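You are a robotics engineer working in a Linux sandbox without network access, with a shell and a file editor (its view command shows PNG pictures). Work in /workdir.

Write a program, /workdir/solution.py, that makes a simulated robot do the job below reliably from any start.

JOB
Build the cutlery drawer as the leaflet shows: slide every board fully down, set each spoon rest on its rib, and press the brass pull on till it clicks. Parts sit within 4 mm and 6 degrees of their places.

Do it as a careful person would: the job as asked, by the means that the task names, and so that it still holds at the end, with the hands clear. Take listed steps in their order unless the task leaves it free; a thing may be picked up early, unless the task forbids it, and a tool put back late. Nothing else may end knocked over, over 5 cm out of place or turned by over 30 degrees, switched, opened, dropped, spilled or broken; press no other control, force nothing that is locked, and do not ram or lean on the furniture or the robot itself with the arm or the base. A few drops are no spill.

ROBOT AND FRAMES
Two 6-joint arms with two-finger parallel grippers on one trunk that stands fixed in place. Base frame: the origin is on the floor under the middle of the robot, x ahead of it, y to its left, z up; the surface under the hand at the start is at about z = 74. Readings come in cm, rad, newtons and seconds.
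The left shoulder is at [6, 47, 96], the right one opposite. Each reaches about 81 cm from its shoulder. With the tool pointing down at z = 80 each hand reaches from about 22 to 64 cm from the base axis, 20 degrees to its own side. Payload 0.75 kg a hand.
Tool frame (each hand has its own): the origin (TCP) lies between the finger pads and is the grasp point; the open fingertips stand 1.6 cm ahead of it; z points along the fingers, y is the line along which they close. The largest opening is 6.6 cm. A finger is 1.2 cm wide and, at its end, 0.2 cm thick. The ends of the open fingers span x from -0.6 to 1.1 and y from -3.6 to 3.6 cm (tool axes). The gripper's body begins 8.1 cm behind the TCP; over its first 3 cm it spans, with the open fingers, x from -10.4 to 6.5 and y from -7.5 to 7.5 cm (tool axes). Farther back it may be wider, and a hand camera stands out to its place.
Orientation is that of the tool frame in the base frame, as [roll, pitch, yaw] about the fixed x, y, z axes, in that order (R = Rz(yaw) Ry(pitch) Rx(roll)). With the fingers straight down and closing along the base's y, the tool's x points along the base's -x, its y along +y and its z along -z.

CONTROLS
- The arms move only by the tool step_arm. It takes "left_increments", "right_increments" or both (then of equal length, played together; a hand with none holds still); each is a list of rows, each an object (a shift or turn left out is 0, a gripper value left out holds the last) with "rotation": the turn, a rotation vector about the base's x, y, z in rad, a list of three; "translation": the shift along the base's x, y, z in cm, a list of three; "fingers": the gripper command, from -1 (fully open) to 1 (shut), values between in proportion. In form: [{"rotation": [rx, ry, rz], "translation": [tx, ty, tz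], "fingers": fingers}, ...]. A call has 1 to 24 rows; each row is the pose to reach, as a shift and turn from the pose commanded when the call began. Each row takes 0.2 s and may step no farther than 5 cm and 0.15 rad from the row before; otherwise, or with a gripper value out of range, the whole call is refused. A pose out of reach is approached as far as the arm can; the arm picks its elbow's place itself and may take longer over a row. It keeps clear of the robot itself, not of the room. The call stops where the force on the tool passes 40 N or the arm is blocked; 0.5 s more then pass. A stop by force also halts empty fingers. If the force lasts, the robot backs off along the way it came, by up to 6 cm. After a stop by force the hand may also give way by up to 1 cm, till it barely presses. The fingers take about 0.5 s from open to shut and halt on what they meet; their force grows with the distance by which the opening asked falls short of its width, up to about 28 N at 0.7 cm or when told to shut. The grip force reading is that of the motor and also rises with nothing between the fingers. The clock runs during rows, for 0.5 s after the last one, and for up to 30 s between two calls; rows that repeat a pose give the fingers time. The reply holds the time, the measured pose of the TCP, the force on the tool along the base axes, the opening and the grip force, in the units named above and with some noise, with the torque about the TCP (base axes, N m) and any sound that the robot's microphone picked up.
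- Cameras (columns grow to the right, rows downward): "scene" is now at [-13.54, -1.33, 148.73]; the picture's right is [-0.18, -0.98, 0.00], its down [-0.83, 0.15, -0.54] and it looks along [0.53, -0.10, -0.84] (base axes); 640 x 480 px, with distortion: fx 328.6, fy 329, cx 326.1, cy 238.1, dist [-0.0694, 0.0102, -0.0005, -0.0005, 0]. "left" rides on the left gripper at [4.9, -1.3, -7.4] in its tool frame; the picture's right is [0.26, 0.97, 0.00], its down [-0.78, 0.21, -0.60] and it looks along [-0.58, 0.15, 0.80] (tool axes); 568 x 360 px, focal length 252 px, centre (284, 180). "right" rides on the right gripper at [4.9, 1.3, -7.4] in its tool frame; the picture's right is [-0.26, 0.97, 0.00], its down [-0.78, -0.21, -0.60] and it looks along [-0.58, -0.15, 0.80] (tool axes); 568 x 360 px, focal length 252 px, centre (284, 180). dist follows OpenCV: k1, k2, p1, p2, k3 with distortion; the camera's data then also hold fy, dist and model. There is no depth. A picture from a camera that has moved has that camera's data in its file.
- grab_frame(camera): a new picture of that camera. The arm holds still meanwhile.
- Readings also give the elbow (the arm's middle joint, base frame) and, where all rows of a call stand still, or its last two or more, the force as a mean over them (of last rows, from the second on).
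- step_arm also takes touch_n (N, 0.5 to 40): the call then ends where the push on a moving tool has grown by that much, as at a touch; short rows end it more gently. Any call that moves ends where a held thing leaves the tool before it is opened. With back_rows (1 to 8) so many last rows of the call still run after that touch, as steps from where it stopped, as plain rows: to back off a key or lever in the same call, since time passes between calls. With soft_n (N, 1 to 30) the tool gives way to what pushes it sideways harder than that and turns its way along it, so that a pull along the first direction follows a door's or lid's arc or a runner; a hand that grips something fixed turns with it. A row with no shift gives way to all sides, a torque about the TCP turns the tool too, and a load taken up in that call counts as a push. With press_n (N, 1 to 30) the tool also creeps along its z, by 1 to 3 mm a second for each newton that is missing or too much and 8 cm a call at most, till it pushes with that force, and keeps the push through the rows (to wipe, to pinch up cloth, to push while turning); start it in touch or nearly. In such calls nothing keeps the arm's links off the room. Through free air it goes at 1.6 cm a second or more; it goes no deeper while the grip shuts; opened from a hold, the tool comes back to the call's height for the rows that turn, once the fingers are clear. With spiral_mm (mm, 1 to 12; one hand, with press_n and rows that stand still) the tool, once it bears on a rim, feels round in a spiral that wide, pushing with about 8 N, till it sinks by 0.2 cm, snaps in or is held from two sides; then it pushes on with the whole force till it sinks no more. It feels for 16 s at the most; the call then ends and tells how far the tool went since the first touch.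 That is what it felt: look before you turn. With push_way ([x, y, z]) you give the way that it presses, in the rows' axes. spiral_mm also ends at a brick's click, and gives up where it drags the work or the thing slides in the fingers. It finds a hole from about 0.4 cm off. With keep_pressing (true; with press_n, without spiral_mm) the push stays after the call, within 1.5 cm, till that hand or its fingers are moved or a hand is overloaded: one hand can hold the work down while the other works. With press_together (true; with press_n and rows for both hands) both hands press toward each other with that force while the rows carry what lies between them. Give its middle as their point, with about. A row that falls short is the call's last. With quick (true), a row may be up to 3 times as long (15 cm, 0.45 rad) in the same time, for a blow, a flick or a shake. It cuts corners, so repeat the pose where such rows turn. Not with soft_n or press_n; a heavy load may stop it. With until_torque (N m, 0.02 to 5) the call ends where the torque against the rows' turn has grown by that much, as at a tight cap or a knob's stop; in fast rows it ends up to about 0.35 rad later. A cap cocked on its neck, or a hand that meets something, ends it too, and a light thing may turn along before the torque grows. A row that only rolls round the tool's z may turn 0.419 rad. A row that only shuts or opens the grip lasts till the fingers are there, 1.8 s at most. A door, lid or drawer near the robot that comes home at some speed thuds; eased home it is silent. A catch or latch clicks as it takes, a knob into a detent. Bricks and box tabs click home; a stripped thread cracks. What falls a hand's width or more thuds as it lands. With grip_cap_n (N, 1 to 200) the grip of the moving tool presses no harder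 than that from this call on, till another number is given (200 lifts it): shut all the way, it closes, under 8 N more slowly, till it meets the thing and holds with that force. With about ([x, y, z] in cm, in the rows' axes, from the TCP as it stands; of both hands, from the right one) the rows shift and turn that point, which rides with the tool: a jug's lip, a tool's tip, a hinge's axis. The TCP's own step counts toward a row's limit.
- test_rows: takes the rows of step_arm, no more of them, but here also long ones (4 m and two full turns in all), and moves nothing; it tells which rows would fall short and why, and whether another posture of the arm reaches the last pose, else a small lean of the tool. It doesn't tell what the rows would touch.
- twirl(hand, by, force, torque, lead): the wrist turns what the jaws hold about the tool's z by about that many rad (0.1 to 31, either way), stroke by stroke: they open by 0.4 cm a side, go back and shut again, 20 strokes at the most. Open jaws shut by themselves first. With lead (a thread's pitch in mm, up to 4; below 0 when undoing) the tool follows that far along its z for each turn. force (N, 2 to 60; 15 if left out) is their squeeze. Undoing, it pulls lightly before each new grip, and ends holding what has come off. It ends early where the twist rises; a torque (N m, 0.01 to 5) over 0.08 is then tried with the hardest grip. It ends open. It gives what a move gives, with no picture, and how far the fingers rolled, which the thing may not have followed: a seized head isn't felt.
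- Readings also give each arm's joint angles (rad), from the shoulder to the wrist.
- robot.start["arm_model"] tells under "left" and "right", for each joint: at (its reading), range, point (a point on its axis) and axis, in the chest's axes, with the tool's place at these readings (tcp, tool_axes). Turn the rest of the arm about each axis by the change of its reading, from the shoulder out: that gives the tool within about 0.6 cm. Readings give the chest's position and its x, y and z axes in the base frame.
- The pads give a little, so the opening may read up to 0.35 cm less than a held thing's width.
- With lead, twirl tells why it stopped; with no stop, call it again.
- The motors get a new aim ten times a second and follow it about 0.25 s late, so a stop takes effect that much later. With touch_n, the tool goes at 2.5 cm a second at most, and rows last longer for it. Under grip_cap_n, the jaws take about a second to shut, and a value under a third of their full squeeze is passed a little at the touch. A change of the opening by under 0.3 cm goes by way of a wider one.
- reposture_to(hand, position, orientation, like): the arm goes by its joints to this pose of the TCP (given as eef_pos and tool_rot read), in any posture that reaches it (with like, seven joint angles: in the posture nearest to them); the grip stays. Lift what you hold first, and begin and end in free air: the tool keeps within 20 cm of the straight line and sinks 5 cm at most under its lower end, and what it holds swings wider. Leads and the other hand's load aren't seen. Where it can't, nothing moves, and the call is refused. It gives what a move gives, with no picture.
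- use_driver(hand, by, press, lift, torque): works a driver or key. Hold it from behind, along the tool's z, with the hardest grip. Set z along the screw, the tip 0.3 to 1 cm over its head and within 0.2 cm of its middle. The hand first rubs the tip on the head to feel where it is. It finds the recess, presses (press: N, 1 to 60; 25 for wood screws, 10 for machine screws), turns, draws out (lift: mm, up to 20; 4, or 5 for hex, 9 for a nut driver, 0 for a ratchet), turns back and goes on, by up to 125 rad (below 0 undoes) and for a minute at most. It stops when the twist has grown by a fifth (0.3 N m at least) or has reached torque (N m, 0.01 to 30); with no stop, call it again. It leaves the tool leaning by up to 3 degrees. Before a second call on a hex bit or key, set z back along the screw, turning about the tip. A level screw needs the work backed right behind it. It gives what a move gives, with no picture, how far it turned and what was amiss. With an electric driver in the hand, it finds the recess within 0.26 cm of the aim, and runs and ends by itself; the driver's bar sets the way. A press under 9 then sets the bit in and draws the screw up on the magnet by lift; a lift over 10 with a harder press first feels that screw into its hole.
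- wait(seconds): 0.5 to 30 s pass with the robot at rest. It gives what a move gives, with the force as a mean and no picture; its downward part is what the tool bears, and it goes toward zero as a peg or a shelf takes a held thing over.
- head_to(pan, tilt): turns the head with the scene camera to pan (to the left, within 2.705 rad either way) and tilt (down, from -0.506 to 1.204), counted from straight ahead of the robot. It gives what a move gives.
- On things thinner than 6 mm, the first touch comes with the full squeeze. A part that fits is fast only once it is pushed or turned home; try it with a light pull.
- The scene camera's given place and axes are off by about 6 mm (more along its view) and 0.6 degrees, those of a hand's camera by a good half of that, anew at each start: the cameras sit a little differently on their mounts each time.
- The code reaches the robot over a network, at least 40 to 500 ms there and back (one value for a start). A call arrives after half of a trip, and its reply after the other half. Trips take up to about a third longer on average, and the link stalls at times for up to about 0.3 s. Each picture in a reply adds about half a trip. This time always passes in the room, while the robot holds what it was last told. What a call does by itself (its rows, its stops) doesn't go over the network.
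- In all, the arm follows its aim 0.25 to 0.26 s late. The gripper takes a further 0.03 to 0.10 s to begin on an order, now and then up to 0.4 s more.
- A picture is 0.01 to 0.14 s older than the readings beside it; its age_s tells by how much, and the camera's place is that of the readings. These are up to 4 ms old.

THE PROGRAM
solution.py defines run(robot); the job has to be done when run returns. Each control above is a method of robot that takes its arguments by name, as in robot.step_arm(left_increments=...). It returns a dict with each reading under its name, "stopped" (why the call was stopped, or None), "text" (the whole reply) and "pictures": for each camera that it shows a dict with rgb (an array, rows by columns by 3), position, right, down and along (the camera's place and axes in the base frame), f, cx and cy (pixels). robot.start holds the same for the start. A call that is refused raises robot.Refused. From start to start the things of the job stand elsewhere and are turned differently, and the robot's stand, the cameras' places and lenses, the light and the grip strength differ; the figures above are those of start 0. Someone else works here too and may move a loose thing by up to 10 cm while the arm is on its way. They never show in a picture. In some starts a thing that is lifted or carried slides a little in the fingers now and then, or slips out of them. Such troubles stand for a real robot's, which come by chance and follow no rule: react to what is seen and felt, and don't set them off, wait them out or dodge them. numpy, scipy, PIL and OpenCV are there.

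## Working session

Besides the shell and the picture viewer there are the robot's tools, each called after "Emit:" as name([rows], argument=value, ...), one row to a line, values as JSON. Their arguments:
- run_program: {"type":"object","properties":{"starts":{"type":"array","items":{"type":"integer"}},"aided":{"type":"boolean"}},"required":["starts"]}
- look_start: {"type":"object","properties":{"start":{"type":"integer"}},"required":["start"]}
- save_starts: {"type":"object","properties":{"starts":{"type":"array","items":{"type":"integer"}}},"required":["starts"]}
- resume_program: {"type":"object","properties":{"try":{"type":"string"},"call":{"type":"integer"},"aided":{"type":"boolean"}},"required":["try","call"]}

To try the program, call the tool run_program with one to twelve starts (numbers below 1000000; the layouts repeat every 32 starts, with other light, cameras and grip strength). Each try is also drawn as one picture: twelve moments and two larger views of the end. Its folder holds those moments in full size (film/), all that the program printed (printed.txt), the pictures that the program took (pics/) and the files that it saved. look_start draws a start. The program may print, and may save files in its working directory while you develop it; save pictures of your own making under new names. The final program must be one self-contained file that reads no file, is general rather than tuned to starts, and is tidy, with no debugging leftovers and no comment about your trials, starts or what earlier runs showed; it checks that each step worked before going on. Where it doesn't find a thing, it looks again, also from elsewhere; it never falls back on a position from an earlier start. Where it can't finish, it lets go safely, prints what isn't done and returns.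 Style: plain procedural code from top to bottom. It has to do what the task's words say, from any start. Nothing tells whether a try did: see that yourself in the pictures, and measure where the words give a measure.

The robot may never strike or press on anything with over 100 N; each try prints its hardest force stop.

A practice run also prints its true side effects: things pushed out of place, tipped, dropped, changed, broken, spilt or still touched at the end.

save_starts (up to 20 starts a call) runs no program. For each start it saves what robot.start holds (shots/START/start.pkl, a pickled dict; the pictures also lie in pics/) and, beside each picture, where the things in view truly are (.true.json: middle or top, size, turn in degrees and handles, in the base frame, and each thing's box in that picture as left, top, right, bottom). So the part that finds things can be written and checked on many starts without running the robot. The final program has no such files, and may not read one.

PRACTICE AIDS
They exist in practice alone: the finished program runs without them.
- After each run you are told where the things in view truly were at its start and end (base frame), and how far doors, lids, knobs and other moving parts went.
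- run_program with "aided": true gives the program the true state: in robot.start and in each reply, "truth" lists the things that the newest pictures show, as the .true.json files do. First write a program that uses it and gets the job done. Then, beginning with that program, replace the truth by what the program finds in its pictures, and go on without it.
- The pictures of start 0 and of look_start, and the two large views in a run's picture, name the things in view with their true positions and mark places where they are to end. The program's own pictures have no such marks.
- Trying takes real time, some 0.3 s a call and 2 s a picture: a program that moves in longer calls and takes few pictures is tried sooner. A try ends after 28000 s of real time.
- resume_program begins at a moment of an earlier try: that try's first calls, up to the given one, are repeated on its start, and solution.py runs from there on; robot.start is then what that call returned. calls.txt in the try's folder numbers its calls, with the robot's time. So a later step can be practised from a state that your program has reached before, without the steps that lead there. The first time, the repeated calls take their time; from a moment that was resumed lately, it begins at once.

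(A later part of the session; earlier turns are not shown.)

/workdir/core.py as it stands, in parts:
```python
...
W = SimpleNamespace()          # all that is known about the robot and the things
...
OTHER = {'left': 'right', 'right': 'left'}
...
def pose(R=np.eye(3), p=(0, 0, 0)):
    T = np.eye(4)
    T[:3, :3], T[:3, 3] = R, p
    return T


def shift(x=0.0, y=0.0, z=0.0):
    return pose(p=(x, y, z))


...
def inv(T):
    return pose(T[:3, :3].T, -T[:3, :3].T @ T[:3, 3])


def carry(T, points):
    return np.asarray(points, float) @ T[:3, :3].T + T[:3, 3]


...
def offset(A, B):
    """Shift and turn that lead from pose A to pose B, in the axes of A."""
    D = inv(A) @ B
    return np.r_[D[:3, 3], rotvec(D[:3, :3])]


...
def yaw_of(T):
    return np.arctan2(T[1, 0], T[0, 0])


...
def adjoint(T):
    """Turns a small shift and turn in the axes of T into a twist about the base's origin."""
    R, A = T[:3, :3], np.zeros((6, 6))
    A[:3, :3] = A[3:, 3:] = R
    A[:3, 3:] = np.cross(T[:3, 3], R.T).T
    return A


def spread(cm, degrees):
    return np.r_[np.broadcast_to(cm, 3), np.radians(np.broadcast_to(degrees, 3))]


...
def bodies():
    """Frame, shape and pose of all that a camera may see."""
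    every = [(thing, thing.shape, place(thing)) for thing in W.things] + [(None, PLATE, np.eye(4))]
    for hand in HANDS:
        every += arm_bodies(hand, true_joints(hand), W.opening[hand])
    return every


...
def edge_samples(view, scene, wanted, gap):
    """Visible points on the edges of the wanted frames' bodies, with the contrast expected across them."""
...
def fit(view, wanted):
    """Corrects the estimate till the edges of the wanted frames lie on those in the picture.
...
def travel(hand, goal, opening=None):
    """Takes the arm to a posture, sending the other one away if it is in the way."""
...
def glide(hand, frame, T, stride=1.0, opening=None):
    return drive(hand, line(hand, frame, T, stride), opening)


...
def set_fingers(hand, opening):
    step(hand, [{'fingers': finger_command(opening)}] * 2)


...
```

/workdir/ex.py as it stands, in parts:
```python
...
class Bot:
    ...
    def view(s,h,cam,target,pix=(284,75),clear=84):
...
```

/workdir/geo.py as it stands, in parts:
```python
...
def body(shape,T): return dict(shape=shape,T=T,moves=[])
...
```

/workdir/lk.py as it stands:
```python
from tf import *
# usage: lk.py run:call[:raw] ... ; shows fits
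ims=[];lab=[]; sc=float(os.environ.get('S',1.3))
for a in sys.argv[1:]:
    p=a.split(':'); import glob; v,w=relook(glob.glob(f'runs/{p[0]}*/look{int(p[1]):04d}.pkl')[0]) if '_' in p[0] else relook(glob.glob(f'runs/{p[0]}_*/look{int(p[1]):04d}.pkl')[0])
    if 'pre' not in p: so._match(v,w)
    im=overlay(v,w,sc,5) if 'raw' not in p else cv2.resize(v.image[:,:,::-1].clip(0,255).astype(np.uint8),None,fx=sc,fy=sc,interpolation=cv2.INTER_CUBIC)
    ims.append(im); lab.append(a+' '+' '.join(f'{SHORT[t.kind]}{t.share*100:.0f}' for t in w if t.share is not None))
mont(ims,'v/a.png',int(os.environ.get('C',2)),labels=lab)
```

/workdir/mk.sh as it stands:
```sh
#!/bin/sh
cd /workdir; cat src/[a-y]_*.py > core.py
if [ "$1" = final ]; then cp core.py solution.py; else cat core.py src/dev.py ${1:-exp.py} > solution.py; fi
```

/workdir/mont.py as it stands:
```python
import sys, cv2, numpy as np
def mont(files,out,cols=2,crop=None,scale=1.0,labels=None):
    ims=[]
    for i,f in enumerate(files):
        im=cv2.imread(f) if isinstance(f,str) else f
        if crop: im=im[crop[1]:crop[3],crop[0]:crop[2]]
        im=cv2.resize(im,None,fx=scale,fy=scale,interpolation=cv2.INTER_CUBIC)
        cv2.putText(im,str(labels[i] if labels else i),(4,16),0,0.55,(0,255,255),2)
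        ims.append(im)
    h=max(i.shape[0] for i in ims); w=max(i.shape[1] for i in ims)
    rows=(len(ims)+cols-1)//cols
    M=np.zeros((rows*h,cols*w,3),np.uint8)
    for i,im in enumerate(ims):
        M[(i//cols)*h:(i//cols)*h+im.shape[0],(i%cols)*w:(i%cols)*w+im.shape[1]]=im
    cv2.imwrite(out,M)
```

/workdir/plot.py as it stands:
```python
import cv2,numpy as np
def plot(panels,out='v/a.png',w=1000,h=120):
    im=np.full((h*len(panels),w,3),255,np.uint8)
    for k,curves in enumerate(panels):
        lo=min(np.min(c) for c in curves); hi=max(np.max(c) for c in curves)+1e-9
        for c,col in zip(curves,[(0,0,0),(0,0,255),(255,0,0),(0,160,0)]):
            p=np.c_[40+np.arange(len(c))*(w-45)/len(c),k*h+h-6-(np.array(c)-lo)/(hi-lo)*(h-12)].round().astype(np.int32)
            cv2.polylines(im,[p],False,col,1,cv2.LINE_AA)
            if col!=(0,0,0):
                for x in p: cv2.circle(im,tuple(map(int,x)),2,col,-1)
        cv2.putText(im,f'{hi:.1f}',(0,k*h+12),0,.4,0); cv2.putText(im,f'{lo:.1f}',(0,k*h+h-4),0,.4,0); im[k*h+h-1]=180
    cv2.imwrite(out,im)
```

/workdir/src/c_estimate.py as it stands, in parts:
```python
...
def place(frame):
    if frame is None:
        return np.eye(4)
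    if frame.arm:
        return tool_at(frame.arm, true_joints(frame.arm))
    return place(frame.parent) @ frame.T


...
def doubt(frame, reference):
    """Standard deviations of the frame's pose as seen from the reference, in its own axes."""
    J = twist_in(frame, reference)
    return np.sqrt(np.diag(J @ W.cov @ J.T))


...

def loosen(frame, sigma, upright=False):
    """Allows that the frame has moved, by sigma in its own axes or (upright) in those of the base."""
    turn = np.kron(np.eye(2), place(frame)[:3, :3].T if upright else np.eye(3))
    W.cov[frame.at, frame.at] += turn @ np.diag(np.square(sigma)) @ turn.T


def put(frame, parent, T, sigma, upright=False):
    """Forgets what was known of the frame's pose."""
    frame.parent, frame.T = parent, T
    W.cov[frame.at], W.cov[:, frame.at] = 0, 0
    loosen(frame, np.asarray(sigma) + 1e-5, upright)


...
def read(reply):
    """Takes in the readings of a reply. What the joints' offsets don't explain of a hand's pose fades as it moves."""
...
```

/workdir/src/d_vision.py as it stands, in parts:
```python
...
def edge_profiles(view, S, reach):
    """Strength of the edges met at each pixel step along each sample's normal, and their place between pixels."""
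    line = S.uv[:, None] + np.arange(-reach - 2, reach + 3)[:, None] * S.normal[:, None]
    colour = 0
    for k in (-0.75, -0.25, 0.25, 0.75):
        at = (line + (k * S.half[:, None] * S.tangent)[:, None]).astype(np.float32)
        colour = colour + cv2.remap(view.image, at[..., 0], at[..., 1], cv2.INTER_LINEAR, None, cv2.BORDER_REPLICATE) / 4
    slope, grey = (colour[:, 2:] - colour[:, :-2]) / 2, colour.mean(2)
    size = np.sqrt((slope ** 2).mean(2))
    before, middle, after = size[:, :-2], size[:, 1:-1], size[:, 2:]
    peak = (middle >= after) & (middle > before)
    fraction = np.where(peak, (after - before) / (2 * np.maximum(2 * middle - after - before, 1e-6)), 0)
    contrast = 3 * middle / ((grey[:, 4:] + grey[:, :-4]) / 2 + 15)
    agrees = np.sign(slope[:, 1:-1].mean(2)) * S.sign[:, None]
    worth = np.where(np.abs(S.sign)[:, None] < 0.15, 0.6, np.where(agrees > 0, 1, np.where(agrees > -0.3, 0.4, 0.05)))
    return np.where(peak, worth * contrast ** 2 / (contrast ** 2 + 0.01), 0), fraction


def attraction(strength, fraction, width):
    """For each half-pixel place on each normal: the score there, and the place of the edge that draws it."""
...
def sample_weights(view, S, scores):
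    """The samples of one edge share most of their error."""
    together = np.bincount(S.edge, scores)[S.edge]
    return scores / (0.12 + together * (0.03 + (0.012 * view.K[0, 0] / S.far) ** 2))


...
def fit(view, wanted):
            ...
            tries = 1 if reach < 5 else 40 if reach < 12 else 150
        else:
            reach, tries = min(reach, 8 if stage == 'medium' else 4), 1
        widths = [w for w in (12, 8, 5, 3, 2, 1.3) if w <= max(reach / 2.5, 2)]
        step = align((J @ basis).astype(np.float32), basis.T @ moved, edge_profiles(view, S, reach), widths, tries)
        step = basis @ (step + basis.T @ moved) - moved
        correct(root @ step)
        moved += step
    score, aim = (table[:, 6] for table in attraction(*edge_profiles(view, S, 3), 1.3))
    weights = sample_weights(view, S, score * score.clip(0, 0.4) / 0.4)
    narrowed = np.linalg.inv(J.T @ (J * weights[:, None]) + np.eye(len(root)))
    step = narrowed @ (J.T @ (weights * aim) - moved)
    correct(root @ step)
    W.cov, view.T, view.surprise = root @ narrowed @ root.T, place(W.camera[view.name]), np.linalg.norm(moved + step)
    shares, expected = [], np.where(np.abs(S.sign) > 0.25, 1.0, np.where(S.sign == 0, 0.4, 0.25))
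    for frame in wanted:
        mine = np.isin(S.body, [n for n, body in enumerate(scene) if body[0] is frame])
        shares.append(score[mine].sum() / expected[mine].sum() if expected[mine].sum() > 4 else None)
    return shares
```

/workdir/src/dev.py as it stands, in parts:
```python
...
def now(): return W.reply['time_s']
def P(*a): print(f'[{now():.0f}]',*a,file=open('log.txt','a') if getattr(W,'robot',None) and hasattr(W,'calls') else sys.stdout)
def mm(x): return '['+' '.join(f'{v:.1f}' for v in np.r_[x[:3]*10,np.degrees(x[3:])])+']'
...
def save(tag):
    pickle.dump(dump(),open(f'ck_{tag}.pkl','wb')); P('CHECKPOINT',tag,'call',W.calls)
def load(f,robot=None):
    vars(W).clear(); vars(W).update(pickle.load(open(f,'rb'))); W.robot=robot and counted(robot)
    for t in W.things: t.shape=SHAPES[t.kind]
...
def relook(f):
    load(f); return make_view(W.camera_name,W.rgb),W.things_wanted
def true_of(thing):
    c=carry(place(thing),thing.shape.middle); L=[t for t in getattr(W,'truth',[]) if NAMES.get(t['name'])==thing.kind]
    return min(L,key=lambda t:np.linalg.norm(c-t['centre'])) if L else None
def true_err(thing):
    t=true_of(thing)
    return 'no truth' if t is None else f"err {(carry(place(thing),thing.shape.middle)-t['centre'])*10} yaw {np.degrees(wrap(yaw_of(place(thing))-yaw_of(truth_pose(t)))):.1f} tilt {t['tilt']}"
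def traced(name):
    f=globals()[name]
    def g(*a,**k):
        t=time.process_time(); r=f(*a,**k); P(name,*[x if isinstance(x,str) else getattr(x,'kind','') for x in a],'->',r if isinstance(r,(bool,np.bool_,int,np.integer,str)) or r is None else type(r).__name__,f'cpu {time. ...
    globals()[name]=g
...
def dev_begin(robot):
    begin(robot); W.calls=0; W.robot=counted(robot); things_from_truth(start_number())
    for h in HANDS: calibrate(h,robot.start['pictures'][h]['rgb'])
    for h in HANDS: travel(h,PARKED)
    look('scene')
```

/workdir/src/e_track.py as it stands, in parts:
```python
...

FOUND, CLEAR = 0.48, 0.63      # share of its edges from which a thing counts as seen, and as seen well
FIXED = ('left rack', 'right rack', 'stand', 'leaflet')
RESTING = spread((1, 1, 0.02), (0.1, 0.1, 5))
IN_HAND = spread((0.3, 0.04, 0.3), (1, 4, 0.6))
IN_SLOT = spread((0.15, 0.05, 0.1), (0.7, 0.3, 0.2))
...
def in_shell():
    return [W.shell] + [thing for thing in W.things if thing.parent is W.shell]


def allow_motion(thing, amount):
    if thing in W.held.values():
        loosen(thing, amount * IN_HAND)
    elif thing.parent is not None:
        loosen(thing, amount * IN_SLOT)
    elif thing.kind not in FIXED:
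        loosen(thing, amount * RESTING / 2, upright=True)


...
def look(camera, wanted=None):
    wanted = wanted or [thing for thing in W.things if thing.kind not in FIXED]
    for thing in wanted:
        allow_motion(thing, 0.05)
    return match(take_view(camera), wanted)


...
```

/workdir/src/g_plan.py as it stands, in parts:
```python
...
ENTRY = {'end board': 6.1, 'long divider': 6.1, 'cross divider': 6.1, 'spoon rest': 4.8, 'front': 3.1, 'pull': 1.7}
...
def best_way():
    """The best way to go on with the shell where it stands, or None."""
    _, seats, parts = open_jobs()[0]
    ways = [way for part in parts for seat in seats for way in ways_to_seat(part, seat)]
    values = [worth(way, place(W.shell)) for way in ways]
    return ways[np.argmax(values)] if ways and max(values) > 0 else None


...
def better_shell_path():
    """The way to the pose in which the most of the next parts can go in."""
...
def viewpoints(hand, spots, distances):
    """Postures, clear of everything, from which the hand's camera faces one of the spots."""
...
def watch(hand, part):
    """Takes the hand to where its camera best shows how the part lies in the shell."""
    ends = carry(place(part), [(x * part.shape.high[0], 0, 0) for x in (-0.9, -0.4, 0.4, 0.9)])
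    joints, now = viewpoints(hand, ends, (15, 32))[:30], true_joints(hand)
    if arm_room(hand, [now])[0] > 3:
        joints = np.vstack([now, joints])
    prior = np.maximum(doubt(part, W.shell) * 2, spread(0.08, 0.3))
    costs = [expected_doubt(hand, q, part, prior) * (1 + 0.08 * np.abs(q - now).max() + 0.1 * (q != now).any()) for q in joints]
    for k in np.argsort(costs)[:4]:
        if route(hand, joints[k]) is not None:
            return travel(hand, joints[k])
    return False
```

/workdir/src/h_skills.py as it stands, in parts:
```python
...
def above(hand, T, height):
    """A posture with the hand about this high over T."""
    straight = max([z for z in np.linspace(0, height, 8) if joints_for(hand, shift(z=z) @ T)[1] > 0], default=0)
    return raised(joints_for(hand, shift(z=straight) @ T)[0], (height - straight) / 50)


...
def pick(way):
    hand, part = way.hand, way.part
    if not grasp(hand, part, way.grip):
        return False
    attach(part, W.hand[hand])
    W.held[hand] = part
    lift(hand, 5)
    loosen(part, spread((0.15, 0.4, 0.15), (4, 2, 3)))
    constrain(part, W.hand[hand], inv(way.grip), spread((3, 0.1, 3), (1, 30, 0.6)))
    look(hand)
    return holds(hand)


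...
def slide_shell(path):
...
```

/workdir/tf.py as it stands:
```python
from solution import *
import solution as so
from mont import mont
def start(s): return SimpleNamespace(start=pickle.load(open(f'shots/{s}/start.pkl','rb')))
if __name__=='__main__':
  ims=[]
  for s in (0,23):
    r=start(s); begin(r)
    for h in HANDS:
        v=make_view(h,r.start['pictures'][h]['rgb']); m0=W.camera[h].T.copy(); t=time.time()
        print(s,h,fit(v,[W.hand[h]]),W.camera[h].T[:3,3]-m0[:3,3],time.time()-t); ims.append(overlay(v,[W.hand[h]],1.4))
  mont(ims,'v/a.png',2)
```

Emit:
run_program(starts=[20], aided=true)

```text
start 20: the program ran to its end; ended at 198 s after 163 calls; force stops 0; side effects: none; picture: runs/018_start20/film.png
truly, at the start (base frame, cm): drawer shell middle [41.4, -2.5, 77.5], turned -1.0 degrees; grooved end board middle [39.5, 36.5, 77.6], turned -90.0 degrees; grooved end board middle [39.5, 32.5, 77.6], turned -90.0 degrees; long divider middle [39.5, 28.5, 77.0], turned 0.0 degrees; long divider middle [39.5, 24.7, 77.0], turned 0.0 degrees; long divider middle [39.5, 20.9, 77.0], turned 0.0 degrees; cross divider middle [42.5, -30.0, 77.0], turned -90.0 degrees; cross divider middle [42.5, -33.8, 77.0], turned -90.0 degrees; spoon rest middle [36.8, -61.6, 75.3], turned -46.0 degrees; spoon rest middle [44.2, -51.1, 75.3], turned 154.0 degrees; spoon rest middle [64.0, -24.8, 75.3], turned -165.0 degrees; spoon rest middle [60.9, -46.5, 75.3], turned -142.0 degrees; drawer front middle [42.5, -38.5, 78.8], turned -90.0 degrees; edge pull middle [37.3, -54.4, 74.8], turned -118.0 degrees
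truly, at the end (base frame, cm): drawer shell middle [41.4, -2.5, 77.5], turned -1.0 degrees; grooved end board middle [39.5, 36.5, 77.6], turned -90.0 degrees; grooved end board middle [39.5, 32.5, 77.6], turned -90.0 degrees; long divider middle [39.5, 28.5, 77.0], turned 0.0 degrees; long divider middle [39.5, 24.7, 77.0], turned 0.0 degrees; long divider middle [39.5, 20.9, 77.0], turned 0.0 degrees; cross divider middle [42.5, -30.0, 77.0], turned -90.0 degrees; cross divider middle [42.5, -33.8, 77.0], turned -90.0 degrees; spoon rest middle [36.8, -61.6, 75.3], turned -46.0 degrees; spoon rest middle [44.2, -51.1, 75.3], turned 154.0 degrees; spoon rest middle [64.0, -24.8, 75.3], turned -165.0 degrees; spoon rest middle [60.9, -46.5, 75.3], turned -142.0 degrees; drawer front middle [42.5, -38.5, 78.8], turned -90.0 degrees; edge pull middle [37.3, -54.4, 74.8], turned -118.0 degrees; drawer leaflet middle [73.8, 2.6, 87.3], turned -100.0 degrees
```

```bash
cd /workdir; rm -f v/a.png; python - <<'E'
import pickle,numpy as np,glob
from plot import plot
o=pickle.load(open(sorted(glob.glob('runs/*/out.pkl'))[-1],'rb')); A=np.vstack(list(o.values()))*1000
plot([[A[:,0,j]-A[0,0,j],A[:,1,j]-A[0,0,j]] for j in (1,2,3,4)],h=160,w=1200)
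E
```

```text
(no output)
```

View /workdir/v/a.png

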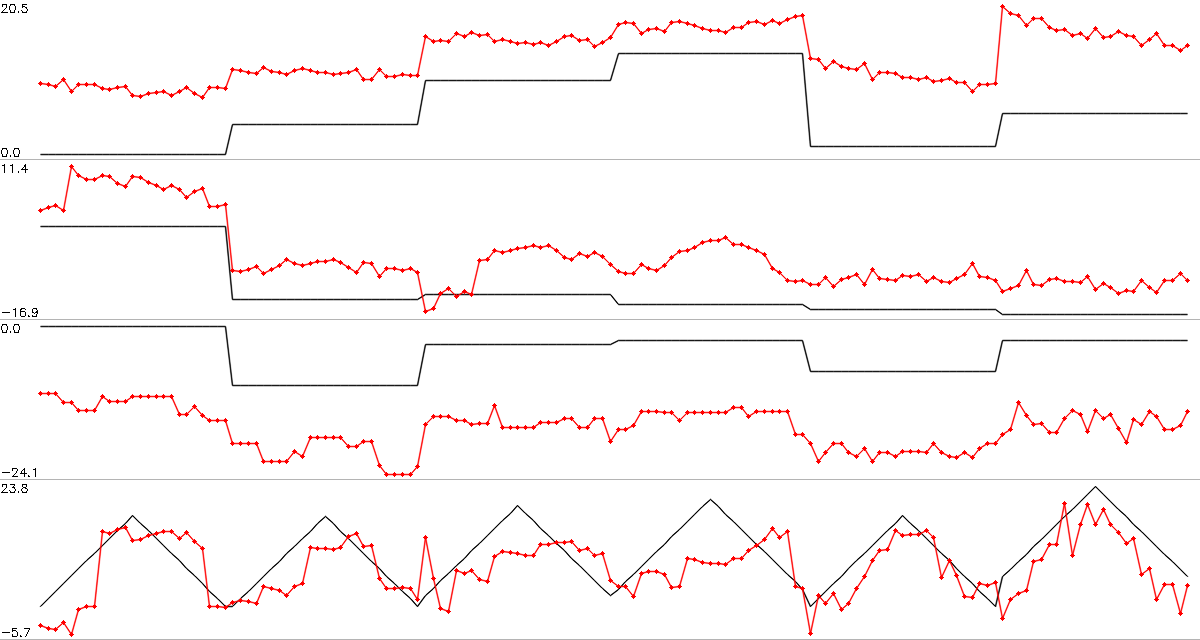

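```bash
cd /workdir; cat > tf5.py <<'E'
from tf import *
import glob
for run,call in (('016_start0',9),('016_start20',9),('016_start20',49),('016_start0',52)):
    v,w=relook(f'runs/{run}/look{call:04d}.pkl'); fit(v,w); sc=bodies(); S=edge_samples(v,sc,w,4.0); print(run,call,'noise',np.median(np.abs(cv2.Laplacian(v.image.mean(2),-1))).round(2))
    for e in np.unique(S.edge):
        m=S.edge==e
        if m.sum()<22: continue
        line=(S.uv[m][:,None]+np.arange(-6,7)[:,None]*S.normal[m][:,None]).astype(np.float32)
        g=cv2.remap(v.image,line[...,0],line[...,1],1).mean((0,2)); p=carry(inv(sc[S.body[m][0]][2]),S.points[m])
        print(sc[S.body[m][0]][0].kind[:5],p[0].round(1),p[-1].round(1),m.sum(),f'{S.sign[m].mean():.2f}',g.round().astype(int))
E
python tf5.py
```

```text
016_start0 9 noise 0.76
shell [-6.3 10.7  0.9] [ 3.4 10.7  0.9] 40 0.36 [125 126 125 123 119 111  93  67  51  48  47  48  52]
shell [-6.5 10.7  7. ] [ 3.4 10.7  7. ] 57 -0.38 [144 144 144 144 143 136 126 124 127 127 124 119 108]
shell [-6.8 11.9  7. ] [16.4 11.9  7. ] 86 0.38 [108 108 108 108 108 109 118 133 143 144 144 143 143]
016_start20 9 noise 0.75
shell [  1.5 -11.9   7. ] [ 16.6 -11.9   7. ] 71 -0.39 [109 109 109 109 107 103  95  89  88  88  89  89  90]
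shell [  4.3 -10.7   7. ] [  9.  -10.7   7. ] 25 0.42 [ 87  97 103 104 105 106 103 100 103 104 105 104 104]
016_start20 49 noise 0.84
shell [-17.2 -11.9   0. ] [ -8.7 -11.9   0. ] 22 -0.03 [98 95 92 90 88 85 77 70 68 70 72 74 76]
shell [-17.2 -11.9   7. ] [-10.5 -11.9   7. ] 23 -0.36 [146 147 147 148 148 147 140 131 126 125 124 123 121]
shell [-15.1  10.7   0.9] [ 3.3 10.7  0.9] 24 0.33 [ 96  94  91  88  84  82  87  94  99 101 103 105 108]
shell [-10.   10.7   7. ] [ 3.4 10.7  7. ] 28 -0.36 [101 134 143 142 142 143 138 129 125 124 123 122 121]
shell [-17.1  11.9   7. ] [ 7.5 11.9  7. ] 36 0.80 [ 85  82  74  62  62  90 128 144 144 142 142 140 131]
shell [-17.4 -11.7   0. ] [-17.4   5.3   0. ] 31 0.34 [ 84  82  79  77  75  72  79 105 125 128 127 127 127]
shell [-17.4 -10.5   0.9] [-17.4   5.1   0.9] 28 0.37 [ 81  79  77  74  71  82 112 132 134 132 130 129 129]
end b [-10.8   0.5   0. ] [ 8.8  0.5 -0. ] 37 -0.19 [120 119 118 118 118 120 123 127 130 129 129 128 127]
end b [-10.9   0.5   6.1] [1.2 0.5 6.1] 30 0.35 [118 119 120 119 119 122 134 147 149 147 147 147 147]
016_start0 52 noise 0.99
shell [-15.  -10.7   0.9] [  3.3 -10.7   0.9] 41 -0.35 [132 129 126 122 120 117 103  87  87  92  96  98 100]
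shell [ 0.2 10.7  7. ] [ 3.5 10.7  7. ] 22 0.00 [125 125 126 126 126 124 134 153 157 156 156 156 157]
shell [ 4.4 10.7  7. ] [ 9.  10.7  7. ] 25 0.00 [133 133 133 133 133 130 139 161 167 166 166 167 168]
shell [ 1.2 11.9  7. ] [16.7 11.9  7. ] 86 0.35 [110 111 111 111 113 125 145 146 140 138 137 137 137]
end b [-11.   -0.5   0.1] [-11.   -0.5   6. ] 26 -0.00 [117 117 117 117 117 120 126 128 127 126 127 127 128]
end b [-11.    0.5   0.1] [-11.    0.5   5.3] 23 0.24 [ 84  81  79  78  78  84 101 115 119 119 118 118 117]
```

```bash
cd /workdir; python - <<'E'
s=open('src/d_vision.py').read()
s=s.replace("(contrast ** 2 + 0.01)","(contrast ** 2 + 0.005)").replace("together * (0.03 + (0.012 *","together * (0.06 + (0.015 *")
s=s.replace("""    score, aim = (table[:, 6] for table in attraction(*edge_profiles(view, S, 3), 1.3))
""","""    profiles = edge_profiles(view, S, 3)
    score, aim = (table[:, 6] for table in attraction(*profiles, 1.3))
""")
s=s.replace("""    shares, expected = []""","""    score = attraction(*profiles, 1.3 if view.name == 'scene' else 2.2)[0][:, 6]
    shares, expected = []""")
open('src/d_vision.py','w').write(s)
s=open('src/c_estimate.py').read()
a=s.index('def loosen('); b=s.index('def put(')
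s=s[:a]+'''def loosen(frame, sigma, about=np.eye(4), upright=False):
    """Allows that the frame has moved by sigma: about a place in it, or (upright) along the base's axes."""
    motion = adjoint(pose(place(frame)[:3, :3].T) if upright else about)
    W.cov[frame.at, frame.at] += motion @ np.diag(np.square(sigma)) @ motion.T


'''+s[b:]
s=s.replace("loosen(frame, np.asarray(sigma) + 1e-5, upright)","loosen(frame, np.asarray(sigma) + 1e-5, upright=upright)")
open('src/c_estimate.py','w').write(s)
s=open('src/e_track.py').read()
s=s.replace("loosen(thing, amount * IN_HAND)","loosen(thing, amount * IN_HAND, inv(thing.T) @ shift(z=0.7))").replace("IN_HAND = spread((0.3, 0.04, 0.3), (1, 4, 0.6))","IN_HAND = spread((0.15, 0.03, 0.15), (1, 4, 0.6))")
s=s.replace("FOUND, CLEAR = 0.48, 0.63 ","FOUND, CLEAR = 0.52, 0.68 ")
open('src/e_track.py','w').write(s)
s=open('src/g_plan.py').read()
s=s.replace("""    ends = carry(place(part), [(x""","""    if W.opening[hand] < 6:
        set_fingers(hand, 6.6)
    ends = carry(place(part), [(x""")
open('src/g_plan.py','w').write(s)
s=open('src/h_skills.py').read()
s=s.replace("""    loosen(part, spread((0.15, 0.4, 0.15), (4, 2, 3)))""","""    loosen(part, spread((0.12, 0.4, 0.12), (4, 2, 3)), way.grip)""")
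open('src/h_skills.py','w').write(s)
E
cat > exp.py <<'E'
for n in ('grasp','pick','drag','slide_shell','better_shell_path','watch','best_way'): traced(n)
_glide=glide
def run(robot):
    dev_begin(robot)
    for _ in range(3):
        way=best_way()
        if way and _: break
        path=better_shell_path(); P('path',len(path),path[0][:2,3],np.degrees(yaw_of(path[0])),path[-1][:2,3],np.degrees(yaw_of(path[-1])))
        slide_shell(path); P('shell',place(W.shell)[:2,3],np.degrees(yaw_of(place(W.shell))),true_err(W.shell))
    hand,part=way.hand,way.part; P('way',hand,way.seat,way.grip[:3,2:].T.ravel())
    if not pick(way): return
    P(true_err(part),mm(offset(inv(way.grip),part.T)),W.opening)
    hover=lambda z: place(W.shell)@shift(z=ENTRY[part.kind]+z)@way.goal
    P(travel(hand,above(hand,hover(0)@inv(part.T),3)))
    near=[part]+in_shell(); other=OTHER[hand]
    glide(hand,part,hover(1.2)); look(hand,near); look('scene',near); W.way=way
    for k in range(2):
        watch(other,part); look(other,near); P(mm(offset(hover(0),place(part))),'sd',mm(doubt(part,W.shell)*10),true_err(part),'|',true_err(W.shell))
    save('hover')
    for k in range(8):
        J=viewpoints(other,carry(place(part),[(x,0,0) for x in(-9,0,9)]),(15,32))
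        if travel(other,J[0]): look(other,near); P(mm(offset(hover(0),place(part))),'sd',mm(doubt(part,W.shell)*10),true_err(part),'|',true_err(W.shell))
E
./mk.sh
```

```text
(no output)
```

Emit:
run_program(starts=[0,20,8], aided=true)

```text
start 0: the program crashed; ended at 148 s after 92 calls; force stops 0; side effects: cutlery end1 is still touched; picture: runs/019_start0/film.png
truly, at the start (base frame, cm): drawer shell middle [37.2, -4.5, 77.5], turned 90.0 degrees; grooved end board middle [39.5, 36.5, 77.6], turned -90.0 degrees; grooved end board middle [39.5, 32.5, 77.6], turned -90.0 degrees; long divider middle [39.5, 28.5, 77.0], turned 0.0 degrees; long divider middle [39.5, 24.7, 77.0], turned 0.0 degrees; long divider middle [39.5, 20.9, 77.0], turned 0.0 degrees; cross divider middle [42.5, -30.0, 77.0], turned -90.0 degrees; cross divider middle [42.5, -33.8, 77.0], turned -90.0 degrees; spoon rest middle [51.9, -57.3, 75.3], turned -171.0 degrees; spoon rest middle [67.3, -43.2, 75.3], turned 27.0 degrees; spoon rest middle [62.1, -29.1, 75.3], turned 55.0 degrees; spoon rest middle [27.3, -26.3, 75.3], turned 30.0 degrees; drawer front middle [42.5, -38.5, 78.8], turned -90.0 degrees; edge pull middle [31.3, -48.7, 74.8], turned -25.0 degrees
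truly, at the end (base frame, cm): drawer shell middle [38.2, 3.4, 77.5], turned 4.0 degrees; grooved end board middle [39.5, 36.5, 77.6], turned -90.0 degrees; grooved end board middle [35.4, 50.0, 109.8], turned 97.0 degrees; long divider middle [39.5, 28.5, 77.0], turned 0.0 degrees; long divider middle [39.5, 24.7, 77.0], turned 0.0 degrees; long divider middle [39.5, 20.9, 77.0], turned 0.0 degrees; cross divider middle [42.5, -30.0, 77.0], turned -90.0 degrees; cross divider middle [42.5, -33.8, 77.0], turned -90.0 degrees; spoon rest middle [51.9, -57.3, 75.3], turned -171.0 degrees; spoon rest middle [67.3, -43.2, 75.3], turned 27.0 degrees; spoon rest middle [62.1, -29.1, 75.3], turned 55.0 degrees; spoon rest middle [27.3, -26.3, 75.3], turned 30.0 degrees; drawer front middle [42.5, -38.5, 78.8], turned -90.0 degrees; edge pull middle [31.3, -48.7, 74.8], turned -25.0 degrees
Traceback (most recent call last):
  File "solution.py", line 1421, in run
    if travel(other,J[0]): look(other,near); P(mm(offset(hover(0),place(part))),'sd',mm(doubt(part,W.shell)*10),true_err(part),'|',true_err(W.shell))
                    ~^^^
IndexError: index 0 is out of bounds for axis 0 with size 0

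start 20: the program crashed; ended at 87 s after 52 calls; force stops 0; side effects: cutlery end1 is still touched; picture: runs/019_start20/film.png
truly, at the start (base frame, cm): drawer shell middle [41.4, -2.5, 77.5], turned -1.0 degrees; grooved end board middle [39.5, 36.5, 77.6], turned -90.0 degrees; grooved end board middle [39.5, 32.5, 77.6], turned -90.0 degrees; long divider middle [39.5, 28.5, 77.0], turned 0.0 degrees; long divider middle [39.5, 24.7, 77.0], turned 0.0 degrees; long divider middle [39.5, 20.9, 77.0], turned 0.0 degrees; cross divider middle [42.5, -30.0, 77.0], turned -90.0 degrees; cross divider middle [42.5, -33.8, 77.0], turned -90.0 degrees; spoon rest middle [36.8, -61.6, 75.3], turned -46.0 degrees; spoon rest middle [44.2, -51.1, 75.3], turned 154.0 degrees; spoon rest middle [64.0, -24.8, 75.3], turned -165.0 degrees; spoon rest middle [60.9, -46.5, 75.3], turned -142.0 degrees; drawer front middle [42.5, -38.5, 78.8], turned -90.0 degrees; edge pull middle [37.3, -54.4, 74.8], turned -118.0 degrees
truly, at the end (base frame, cm): drawer shell middle [37.2, 4.5, 77.5], turned -1.0 degrees; grooved end board middle [39.5, 36.5, 77.6], turned -90.0 degrees; grooved end board middle [36.5, 49.9, 110.1], turned 96.0 degrees; long divider middle [39.5, 28.5, 77.0], turned 0.0 degrees; long divider middle [39.5, 24.7, 77.0], turned 0.0 degrees; long divider middle [39.5, 20.9, 77.0], turned 0.0 degrees; cross divider middle [42.5, -30.0, 77.0], turned -90.0 degrees; cross divider middle [42.5, -33.8, 77.0], turned -90.0 degrees; spoon rest middle [36.8, -61.6, 75.3], turned -46.0 degrees; spoon rest middle [44.2, -51.1, 75.3], turned 154.0 degrees; spoon rest middle [64.0, -24.8, 75.3], turned -165.0 degrees; spoon rest middle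 [60.9, -46.5, 75.3], turned -142.0 degrees; drawer front middle [42.5, -38.5, 78.8], turned -90.0 degrees; edge pull middle [37.3, -54.4, 74.8], turned -118.0 degrees
Traceback (most recent call last):
  File "solution.py", line 1421, in run
    if travel(other,J[0]): look(other,near); P(mm(offset(hover(0),place(part))),'sd',mm(doubt(part,W.shell)*10),true_err(part),'|',true_err(W.shell))
                    ~^^^
IndexError: index 0 is out of bounds for axis 0 with size 0

start 8: the program crashed; ended at 126 s after 73 calls; force stops 0; side effects: cutlery end0 is still touched; picture: runs/019_start8/film.png
truly, at the start (base frame, cm): drawer shell middle [51.3, -5.0, 77.5], turned 90.0 degrees; grooved end board middle [49.5, 36.5, 77.6], turned -90.0 degrees; grooved end board middle [49.5, 32.5, 77.6], turned -90.0 degrees; long divider middle [49.5, 28.5, 77.0], turned 0.0 degrees; long divider middle [49.5, 24.7, 77.0], turned 0.0 degrees; long divider middle [49.5, 20.9, 77.0], turned 0.0 degrees; cross divider middle [52.5, -30.0, 77.0], turned -90.0 degrees; cross divider middle [52.5, -33.8, 77.0], turned -90.0 degrees; spoon rest middle [67.0, -48.5, 75.3], turned -99.0 degrees; spoon rest middle [38.3, -49.6, 75.3], turned -63.0 degrees; spoon rest middle [59.9, -44.8, 75.3], turned 101.0 degrees; spoon rest middle [58.9, -54.9, 75.3], turned -152.0 degrees; drawer front middle [52.5, -38.5, 78.8], turned -90.0 degrees; edge pull middle [47.0, -46.6, 74.8], turned -1.0 degrees
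truly, at the end (base frame, cm): drawer shell middle [40.2, -2.0, 77.5], turned 59.0 degrees; grooved end board middle [38.9, 50.5, 111.2], turned -84.0 degrees; grooved end board middle [49.5, 32.5, 77.6], turned -90.0 degrees; long divider middle [49.5, 28.5, 77.0], turned 0.0 degrees; long divider middle [49.5, 24.7, 77.0], turned 0.0 degrees; long divider middle [49.5, 20.9, 77.0], turned 0.0 degrees; cross divider middle [52.5, -30.0, 77.0], turned -90.0 degrees; cross divider middle [52.5, -33.8, 77.0], turned -90.0 degrees; spoon rest middle [38.3, -49.6, 75.3], turned -63.0 degrees; spoon rest middle [59.9, -44.8, 75.3], turned 101.0 degrees; drawer front middle [52.5, -38.5, 78.8], turned -90.0 degrees; edge pull middle [47.0, -46.6, 74.8], turned -1.0 degrees; drawer leaflet middle [84.8, 2.1, 87.3], turned -98.0 degrees
Traceback (most recent call last):
  File "solution.py", line 1421, in run
    if travel(other,J[0]): look(other,near); P(mm(offset(hover(0),place(part))),'sd',mm(doubt(part,W.shell)*10),true_err(part),'|',true_err(W.shell))
                    ~^^^
IndexError: index 0 is out of bounds for axis 0 with size 0
```

```bash
cd /workdir; for r in runs/019*; do echo == $r; grep -v "look#" $r/log.txt | cut -c1-170; grep "look#" $r/log.txt | sed 's/.*look#[0-9]* //' | tr '\n' ';' | sed 's/scene/sc/g;s/left/l/g;s/right/r/g' | cut -c1-1100; echo; done
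```

```text
== runs/019_start0
[6] best_way -> SimpleNamespace cpu 0.7
[6] better_shell_path -> ndarray cpu 5.8
[6] path 19 [37.2  -4.57] 89.75936926063909 [38.2   3.43] 4.7593692606390965
[28] grasp left shell  -> True cpu 0.6
[53] drag left   -> 18 cpu 3.4
[57] slide_shell  -> None cpu 4.4
[57] shell [38.2   3.52] 3.9538704922097456 err [-0.04  1.14 -1.41] yaw -0.0 tilt 0
[57] best_way -> SimpleNamespace cpu 0.5
[57] way left 0 [ 0.   0.  -1.  -1.7  0.   5.2]
[73] grasp left end board  -> True cpu 0.5
[75] pick  -> True cpu 0.7
[75] err [-1.39  1.75 -2.44] yaw -0.7 tilt 1 [0.4 -0.2 -0.5 0.7 0.8 -0.7] {'left': 0.83, 'right': 6.6}
[83] True
[89] watch right end board -> True cpu 0.4
[89] [5.1 1.0 8.3 -0.8 -1.5 -0.0] sd [4.8 2.2 4.3 1.7 2.4 1.4] err [ 0.93  0.17 -1.07] yaw -1.2 tilt 2 | err [ 0.61  0.7  -0.94] yaw -0.2 tilt 0
[89] watch right end board -> True cpu 0.4
[89] [4.8 1.0 8.7 -0.9 -1.7 0.0] sd [4.0 1.9 3.6 1.5 1.6 1.1] err [ 0.98  0.21 -0.68] yaw -1.2 tilt 2 | err [ 0.71  1.   -0.95] yaw -0.2 tilt 0
[89] CHECKPOINT hover call 68
[102] [2.2 4.1 4.8 0.8 -2.6 1.6] sd [7.7 10.6 14.9 7.4 8.6 11.3] err [-0.27 -3.56 -2.84] yaw 0.4 tilt 2 | err [ 0.54  0.58 -0.97] yaw -0.2 tilt 0
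[109] [5.0 2.9 7.6 -1.5 -1.9 0.8] sd [10.4 7.8 8.3 5.1 2.3 2.3] err [-1.28 -0.92  0.96] yaw -0.6 tilt 2 | err [-0.14  0.29 -0.82] yaw -0.4 tilt 0
[113] [1.9 9.1 3.1 5.4 1.6 -0.5] sd [7.3 9.4 19.0 5.3 5.8 4.2] err [-3.86 -2.65 -3.68] yaw -1.8 tilt 2 | err [-0.3   0.07 -0.81] yaw -0.4 tilt 0
[122] [7.4 11.0 7.6 7.8 -2.8 0.3] sd [39.8 3.8 15.2 2.9 7.4 2.1] err [-4.87  0.2   1.68] yaw -1.3 tilt 2 | err [-0.4  -0.17 -0.82] yaw -0.4 tilt 0
[126] [8.4 11.0 8.0 7.8 -3.0 0.0] sd [3.0 4.1 6.2 2.9 3.5 2.0] err [-5.37  0.2   2.04] yaw -1.5 tilt 2 | err [-0.85 -0.89 -0.81] yaw -0.3 tilt 0
[148] [461.5 -171.4 259.1 -2.7 15.6 90.6] sd [26.4 18.2 18.3 4.4 5.2 3.8] err [ 2.22 -2.11  0.27] yaw -1.4 tilt 13 | err [-0.89 -1.   -0.8 ] yaw -0.3 tilt 0
sc S74 E81 E87 L81 L84 L86 C90 C89 r69 r60 r73 r78 F82 P103 s3.7;l S104 E79 E89 L82 L88 L83 s3.3;l S62 L88 s1.8;sc S80 s2.1;l S50 s2.4;sc S77 s2.0;l S90 s2.1;sc S81 s1.0;l S92 s1.5;sc S84 s3.2;l S90 s0.8;sc S80 s1.3;l S90 s0.8;sc S78 s1.4;l S91 s1.0;sc S75 s1.0;l S92 s0.9;sc S77 s0.9;l S89 s0.6;sc S71 s1.2;l S82 s1.7;sc S73 s1.5;l S83 s0.9;sc S68 s0.9;l S89 s0.9;l S93 s0.4;l S147 E92 E92 L101 L91 L76 s3.2;l E76 E98 L100 L90 L87 s1.3;l S104 E83 E77 L97 L90 L82 s2.6;l E71 S88 s1.9;sc E38 S63 s1.1;r E98 S84 s3.5;r E97 S83 s2.3;r E74 S83 s2.6;r E67 S86 s3.4;r E78 S92 s3.2;r E77 S85 s1.5;r E87 S73 s2.7;r S96 s1.0;

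== runs/019_start20
[7] best_way -> SimpleNamespace cpu 0.5
[7] better_shell_path -> ndarray cpu 6.5
[7] path 8 [41.31 -2.54] -0.8144923477271564 [37.31  4.46] -0.8144923477271564
[25] grasp right shell  -> True cpu 1.0
[33] drag right   -> 7 cpu 2.0
[37] slide_shell  -> None cpu 3.3
[37] shell [37.21  4.5 ] -0.9208776882250593 err [ 0.02  0.   -0.14] yaw 0.1 tilt 0
[37] best_way -> SimpleNamespace cpu 0.5
[37] way left 0 [ 0.   0.  -1.  -1.7  0.   5.2]
[51] grasp left end board  -> True cpu 0.5
[53] pick  -> True cpu 0.7
[53] err [-0.83  2.19 -0.35] yaw -0.2 tilt 1 [0.5 0.1 -0.9 0.6 0.6 -0.1] {'left': 0.82, 'right': 3.8}
[61] True
[70] watch right end board -> True cpu 2.2
[70] [11.2 6.7 12.6 0.2 -2.4 0.2] sd [3.7 3.2 3.3 2.5 1.4 1.4] err [ 0.54 -1.62  0.41] yaw 0.4 tilt 2 | err [ 0.48 -0.77 -0.38] yaw 0.3 tilt 0
[70] watch right end board -> True cpu 0.5
[70] [11.0 6.5 12.8 0.2 -2.3 0.2] sd [3.4 2.9 2.9 2.2 1.3 1.3] err [ 0.57 -1.64  0.57] yaw 0.5 tilt 2 | err [ 0.4  -0.67 -0.4 ] yaw 0.3 tilt 0
[70] CHECKPOINT hover call 45
[74] [11.6 7.1 12.4 0.2 -2.4 0.2] sd [4.7 3.4 3.2 2.1 2.1 1.6] err [ 0.12 -1.31  0.13] yaw 0.5 tilt 2 | err [ 0.5  -0.68 -0.44] yaw 0.3 tilt 0
[86] [459.6 -152.4 266.0 -12.0 10.4 96.6] sd [22.0 18.0 17.6 4.0 4.7 3.6] err [-2.84  3.88  4.23] yaw 0.6 tilt 14 | err [ 1.1  -0.75 -0.53] yaw 0.5 tilt 0
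sc S63 E82 E91 L79 L84 L86 C86 C88 r94 r76 r63 r80 F84 P93 s2.9;r S58 C98 C98 r97 F120 s2.2;r S57 C98 r94 s1.2;sc S66 s1.2;r S53 s0.7;sc S67 s0.9;r S56 s0.7;sc S68 s0.8;r S56 s0.6;sc S68 s0.7;r S55 s0.6;r S69 s1.4;l E92 E98 L100 L91 L84 s3.3;l E84 E92 L101 L77 L83 s1.6;l S91 E91 E71 L100 L77 L68 s1.9;l E61 S84 s2.7;sc E26 S74 s1.1;r E85 S77 s2.7;r E86 S78 s1.2;r E88 S93 s1.0;r S78 s2.3;

== runs/019_start8
[7] best_way -> SimpleNamespace cpu 0.7
[7] better_shell_path -> ndarray cpu 5.1
[7] path 12 [51.3  -5.05] 89.89807446957796 [40.3  -3.05] 54.8980744695779
[26] grasp right shell  -> True cpu 0.4
[40] drag right   -> 11 cpu 1.5
[44] slide_shell  -> None cpu 2.3
[44] shell [40.22 -2.06] 59.23841781102842 err [ 0.25 -0.68 -0.56] yaw 0.2 tilt 0
[44] best_way -> SimpleNamespace cpu 0.7
[44] way left 1 [ 0.   0.  -1.  -1.7  0.   5.2]
[57] grasp left end board  -> True cpu 0.8
[59] pick  -> True cpu 1.1
[59] err [ 0.61  3.38 -0.87] yaw -0.6 tilt 0 [-2.6 -0.2 -1.0 -0.3 0.5 -0.2] {'left': 0.82, 'right': 3.8}
[63] True
[75] watch right end board -> True cpu 1.0
[75] [-8.5 1.9 -1.0 0.9 4.6 1.6] sd [2.4 2.4 2.7 2.5 1.1 1.2] err [ 0.71  0.96 -0.68] yaw 0.5 tilt 5 | err [-0.05 -0.55 -0.6 ] yaw -0.1 tilt 0
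[75] watch right end board -> True cpu 0.5
[75] [-8.2 1.7 -0.9 1.0 4.6 1.6] sd [1.8 1.8 2.0 1.8 0.9 0.9] err [ 1.76  0.84 -0.56] yaw 0.5 tilt 5 | err [-0.04 -0.37 -0.6 ] yaw -0.1 tilt 0
[75] CHECKPOINT hover call 53
[79] [-8.4 1.8 -1.3 1.1 4.9 1.5] sd [1.8 2.2 2.2 1.7 1.4 1.1] err [1.43 1.01 0.06] yaw 0.5 tilt 5 | err [-0.2  -0.21 -0.61] yaw -0.1 tilt 0
[91] [-9.2 2.0 -2.2 1.2 4.8 1.2] sd [3.3 2.6 2.9 1.5 1.5 1.0] err [0.99 0.66 0.14] yaw 0.2 tilt 5 | err [ 0.21 -0.27 -0.74] yaw -0.0 tilt 0
[94] [-10.0 2.1 -2.2 1.1 4.8 1.1] sd [3.3 2.1 3.0 1.3 1.5 0.9] err [0.61 0.67 0.15] yaw 0.2 tilt 5 | err [ 0.47 -0.76 -0.78] yaw 0.0 tilt 0
[110] [-9.5 3.2 -3.2 1.3 5.1 1.4] sd [2.0 2.4 2.3 1.3 1.1 1.0] err [1.29 0.47 0.16] yaw 0.4 tilt 5 | err [-0.06 -0.41 -0.78] yaw -0.1 tilt 0
[125] [-277.2 293.4 269.4 3.6 -9.6 36.8] sd [8.3 15.4 10.9 3.6 3.7 3.5] err [ 0.42 -1.33 -1.91] yaw -0.3 tilt 10 | err [ 0.13 -0.37 -0.82] yaw -0.2 tilt 0
sc S59 E81 E92 L84 L88 L85 C71 C78 r73 r66 r60 r77 F80 P105 s2.9;r S90 L108 s2.2;r S82 L109 s0.8;sc S69 s1.4;r S77 s2.0;sc S70 s1.3;r S81 s0.9;sc S68 s1.3;r S78 s0.8;sc S74 s1.3;r S76 s1.0;sc S81 s2.3;r S72 s1.0;sc S84 s2.3;r S79 s0.9;r S89 s0.7;l E88 E97 L97 L98 L54 s4.7;l E88 E98 L93 L98 s1.4;l E78 E97 L97 L89 L68 s1.2;l E52 S76 s1.9;sc E75 S77 s1.6;r E91 S95 s4.2;r E93 S95 s1.9;r E91 S80 s2.3;r E85 S94 s3.1;r E92 S97 s2.5;r E90 S95 s3.1;r E137 S91 s2.2;
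```

```bash
cd /workdir; grep look# runs/019_start0/log.txt | tail -10 | cut -c1-40 | tr '\n' ';'; rm -f v/a.png; L=$(grep look# runs/019_start0/log.txt | tail -8 | sed 's/.*look#\([0-9]*\).*/019_start0:\1/' | sed -n '1p;3,5p'); S=1.2 python lk.py $L; python - <<'E'
from tf import *
import glob
for run in ('019_start0','019_start8'):
  for f in sorted(glob.glob(f'runs/{run}/look*.pkl')):
    v,w=relook(f); part=W.held['left']
    if part: print(f[-8:-4],v.name,'t',now(),'inhand',mm(offset(np.eye(4),np.diag([1,-1,-1,1.])@part.T if part.T[0,0]>0 else np.diag([-1,1,-1,1.])@part.T)),'hand z',place(W.hand['left'])[:3,2]*57.3,(true_of(part) or {}).get('tilt'))
E
```

```text
[84]   look#64 left E71 S88 s1.9;[84]   look#65 scene E38 S63 s1.1;[89]   look#67 right E98 S84 s3.5;[89]   look#68 right E97 S83 s2.3;[102]   look#73 right E74 S83 s2.6;[109]   look#76 right E67 S86 s3.4;[113]   look#78 right E78 S92 s3.2;[122]   look#82 right E77 S85 s1.5;[126]   look#84 right E87 S73 s2.7;[148]   look#92 right S96 s1.0;0060 left t 75.0 inhand [18.6 0.0 -49.8 -0.0 0.1 -0.0] hand z [  0.99  -0.68 -57.29] 1
0064 left t 83.9 inhand [17.4 -0.2 -52.5 0.7 0.8 -0.7] hand z [  0.68   1.17 -57.28] 1
0065 scene t 83.9 inhand [18.9 -0.3 -52.4 0.3 -0.7 -0.5] hand z [  0.64   1.31 -57.28] 1
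0067 right t 88.8 inhand [18.9 -0.3 -52.4 0.3 -0.7 -0.5] hand z [  0.65   1.53 -57.28] 2
0068 right t 88.8 inhand [18.7 -0.3 -51.2 0.0 0.0 -0.7] hand z [  0.67   1.68 -57.27] 2
0073 right t 102.4 inhand [18.9 -0.3 -50.9 -0.1 -0.1 -0.7] hand z [  0.64   1.93 -57.26] 2
0076 right t 109.2 inhand [15.2 1.8 -52.6 1.6 -0.8 0.8] hand z [  0.56   2.05 -57.26] 2
0078 right t 113.0 inhand [18.4 0.4 -49.5 -0.8 0.1 -0.1] hand z [  0.59   2.02 -57.26] 2
0082 right t 122.0 inhand [15.1 6.2 -53.7 6.0 3.5 -1.5] hand z [  0.59   2.13 -57.26] 2
0084 right t 125.9 inhand [20.3 8.0 -48.7 8.4 -0.8 -0.8] hand z [  0.59   2.13 -57.26] 2
0092 right t 148.2 inhand [20.7 8.0 -48.3 8.4 -1.1 -0.9] hand z [ 12.41   1.24 -55.93] 13
0044 left t 58.9 inhand [14.2 0.0 -53.2 -0.0 0.1 -0.0] hand z [ -0.39  -0.03 -57.3 ] 0
0047 left t 64.2 inhand [14.4 -0.2 -53.0 -0.3 0.5 -0.2] hand z [  0.07   0.59 -57.3 ] 4
0048 scene t 64.2 inhand [11.5 0.1 -56.7 0.2 4.2 0.1] hand z [  0.29   0.79 -57.29] 4
0052 right t 75.1 inhand [11.4 0.0 -57.9 0.1 3.3 0.3] hand z [  0.02   0.5  -57.3 ] 5
0053 right t 75.1 inhand [9.9 0.4 -57.9 0.6 4.4 0.3] hand z [  0.12   0.54 -57.3 ] 5
0055 right t 78.9 inhand [10.0 0.5 -57.8 0.7 4.4 0.3] hand z [ -0.     0.57 -57.3 ] 5
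0060 right t 91.1 inhand [9.9 0.6 -57.7 0.9 4.5 0.3] hand z [ -0.12   0.69 -57.3 ] 5
0062 right t 93.7 inhand [10.1 0.6 -57.5 0.9 4.2 0.1] hand z [ -0.12   0.68 -57.3 ] 5
0068 right t 110.4 inhand [10.0 0.6 -57.4 0.9 4.3 0.1] hand z [ -0.21   0.74 -57.29] 5
0073 right t 125.3 inhand [10.0 0.6 -57.5 1.0 4.4 0.1] hand z [ 14.56   0.93 -55.41] 10
```

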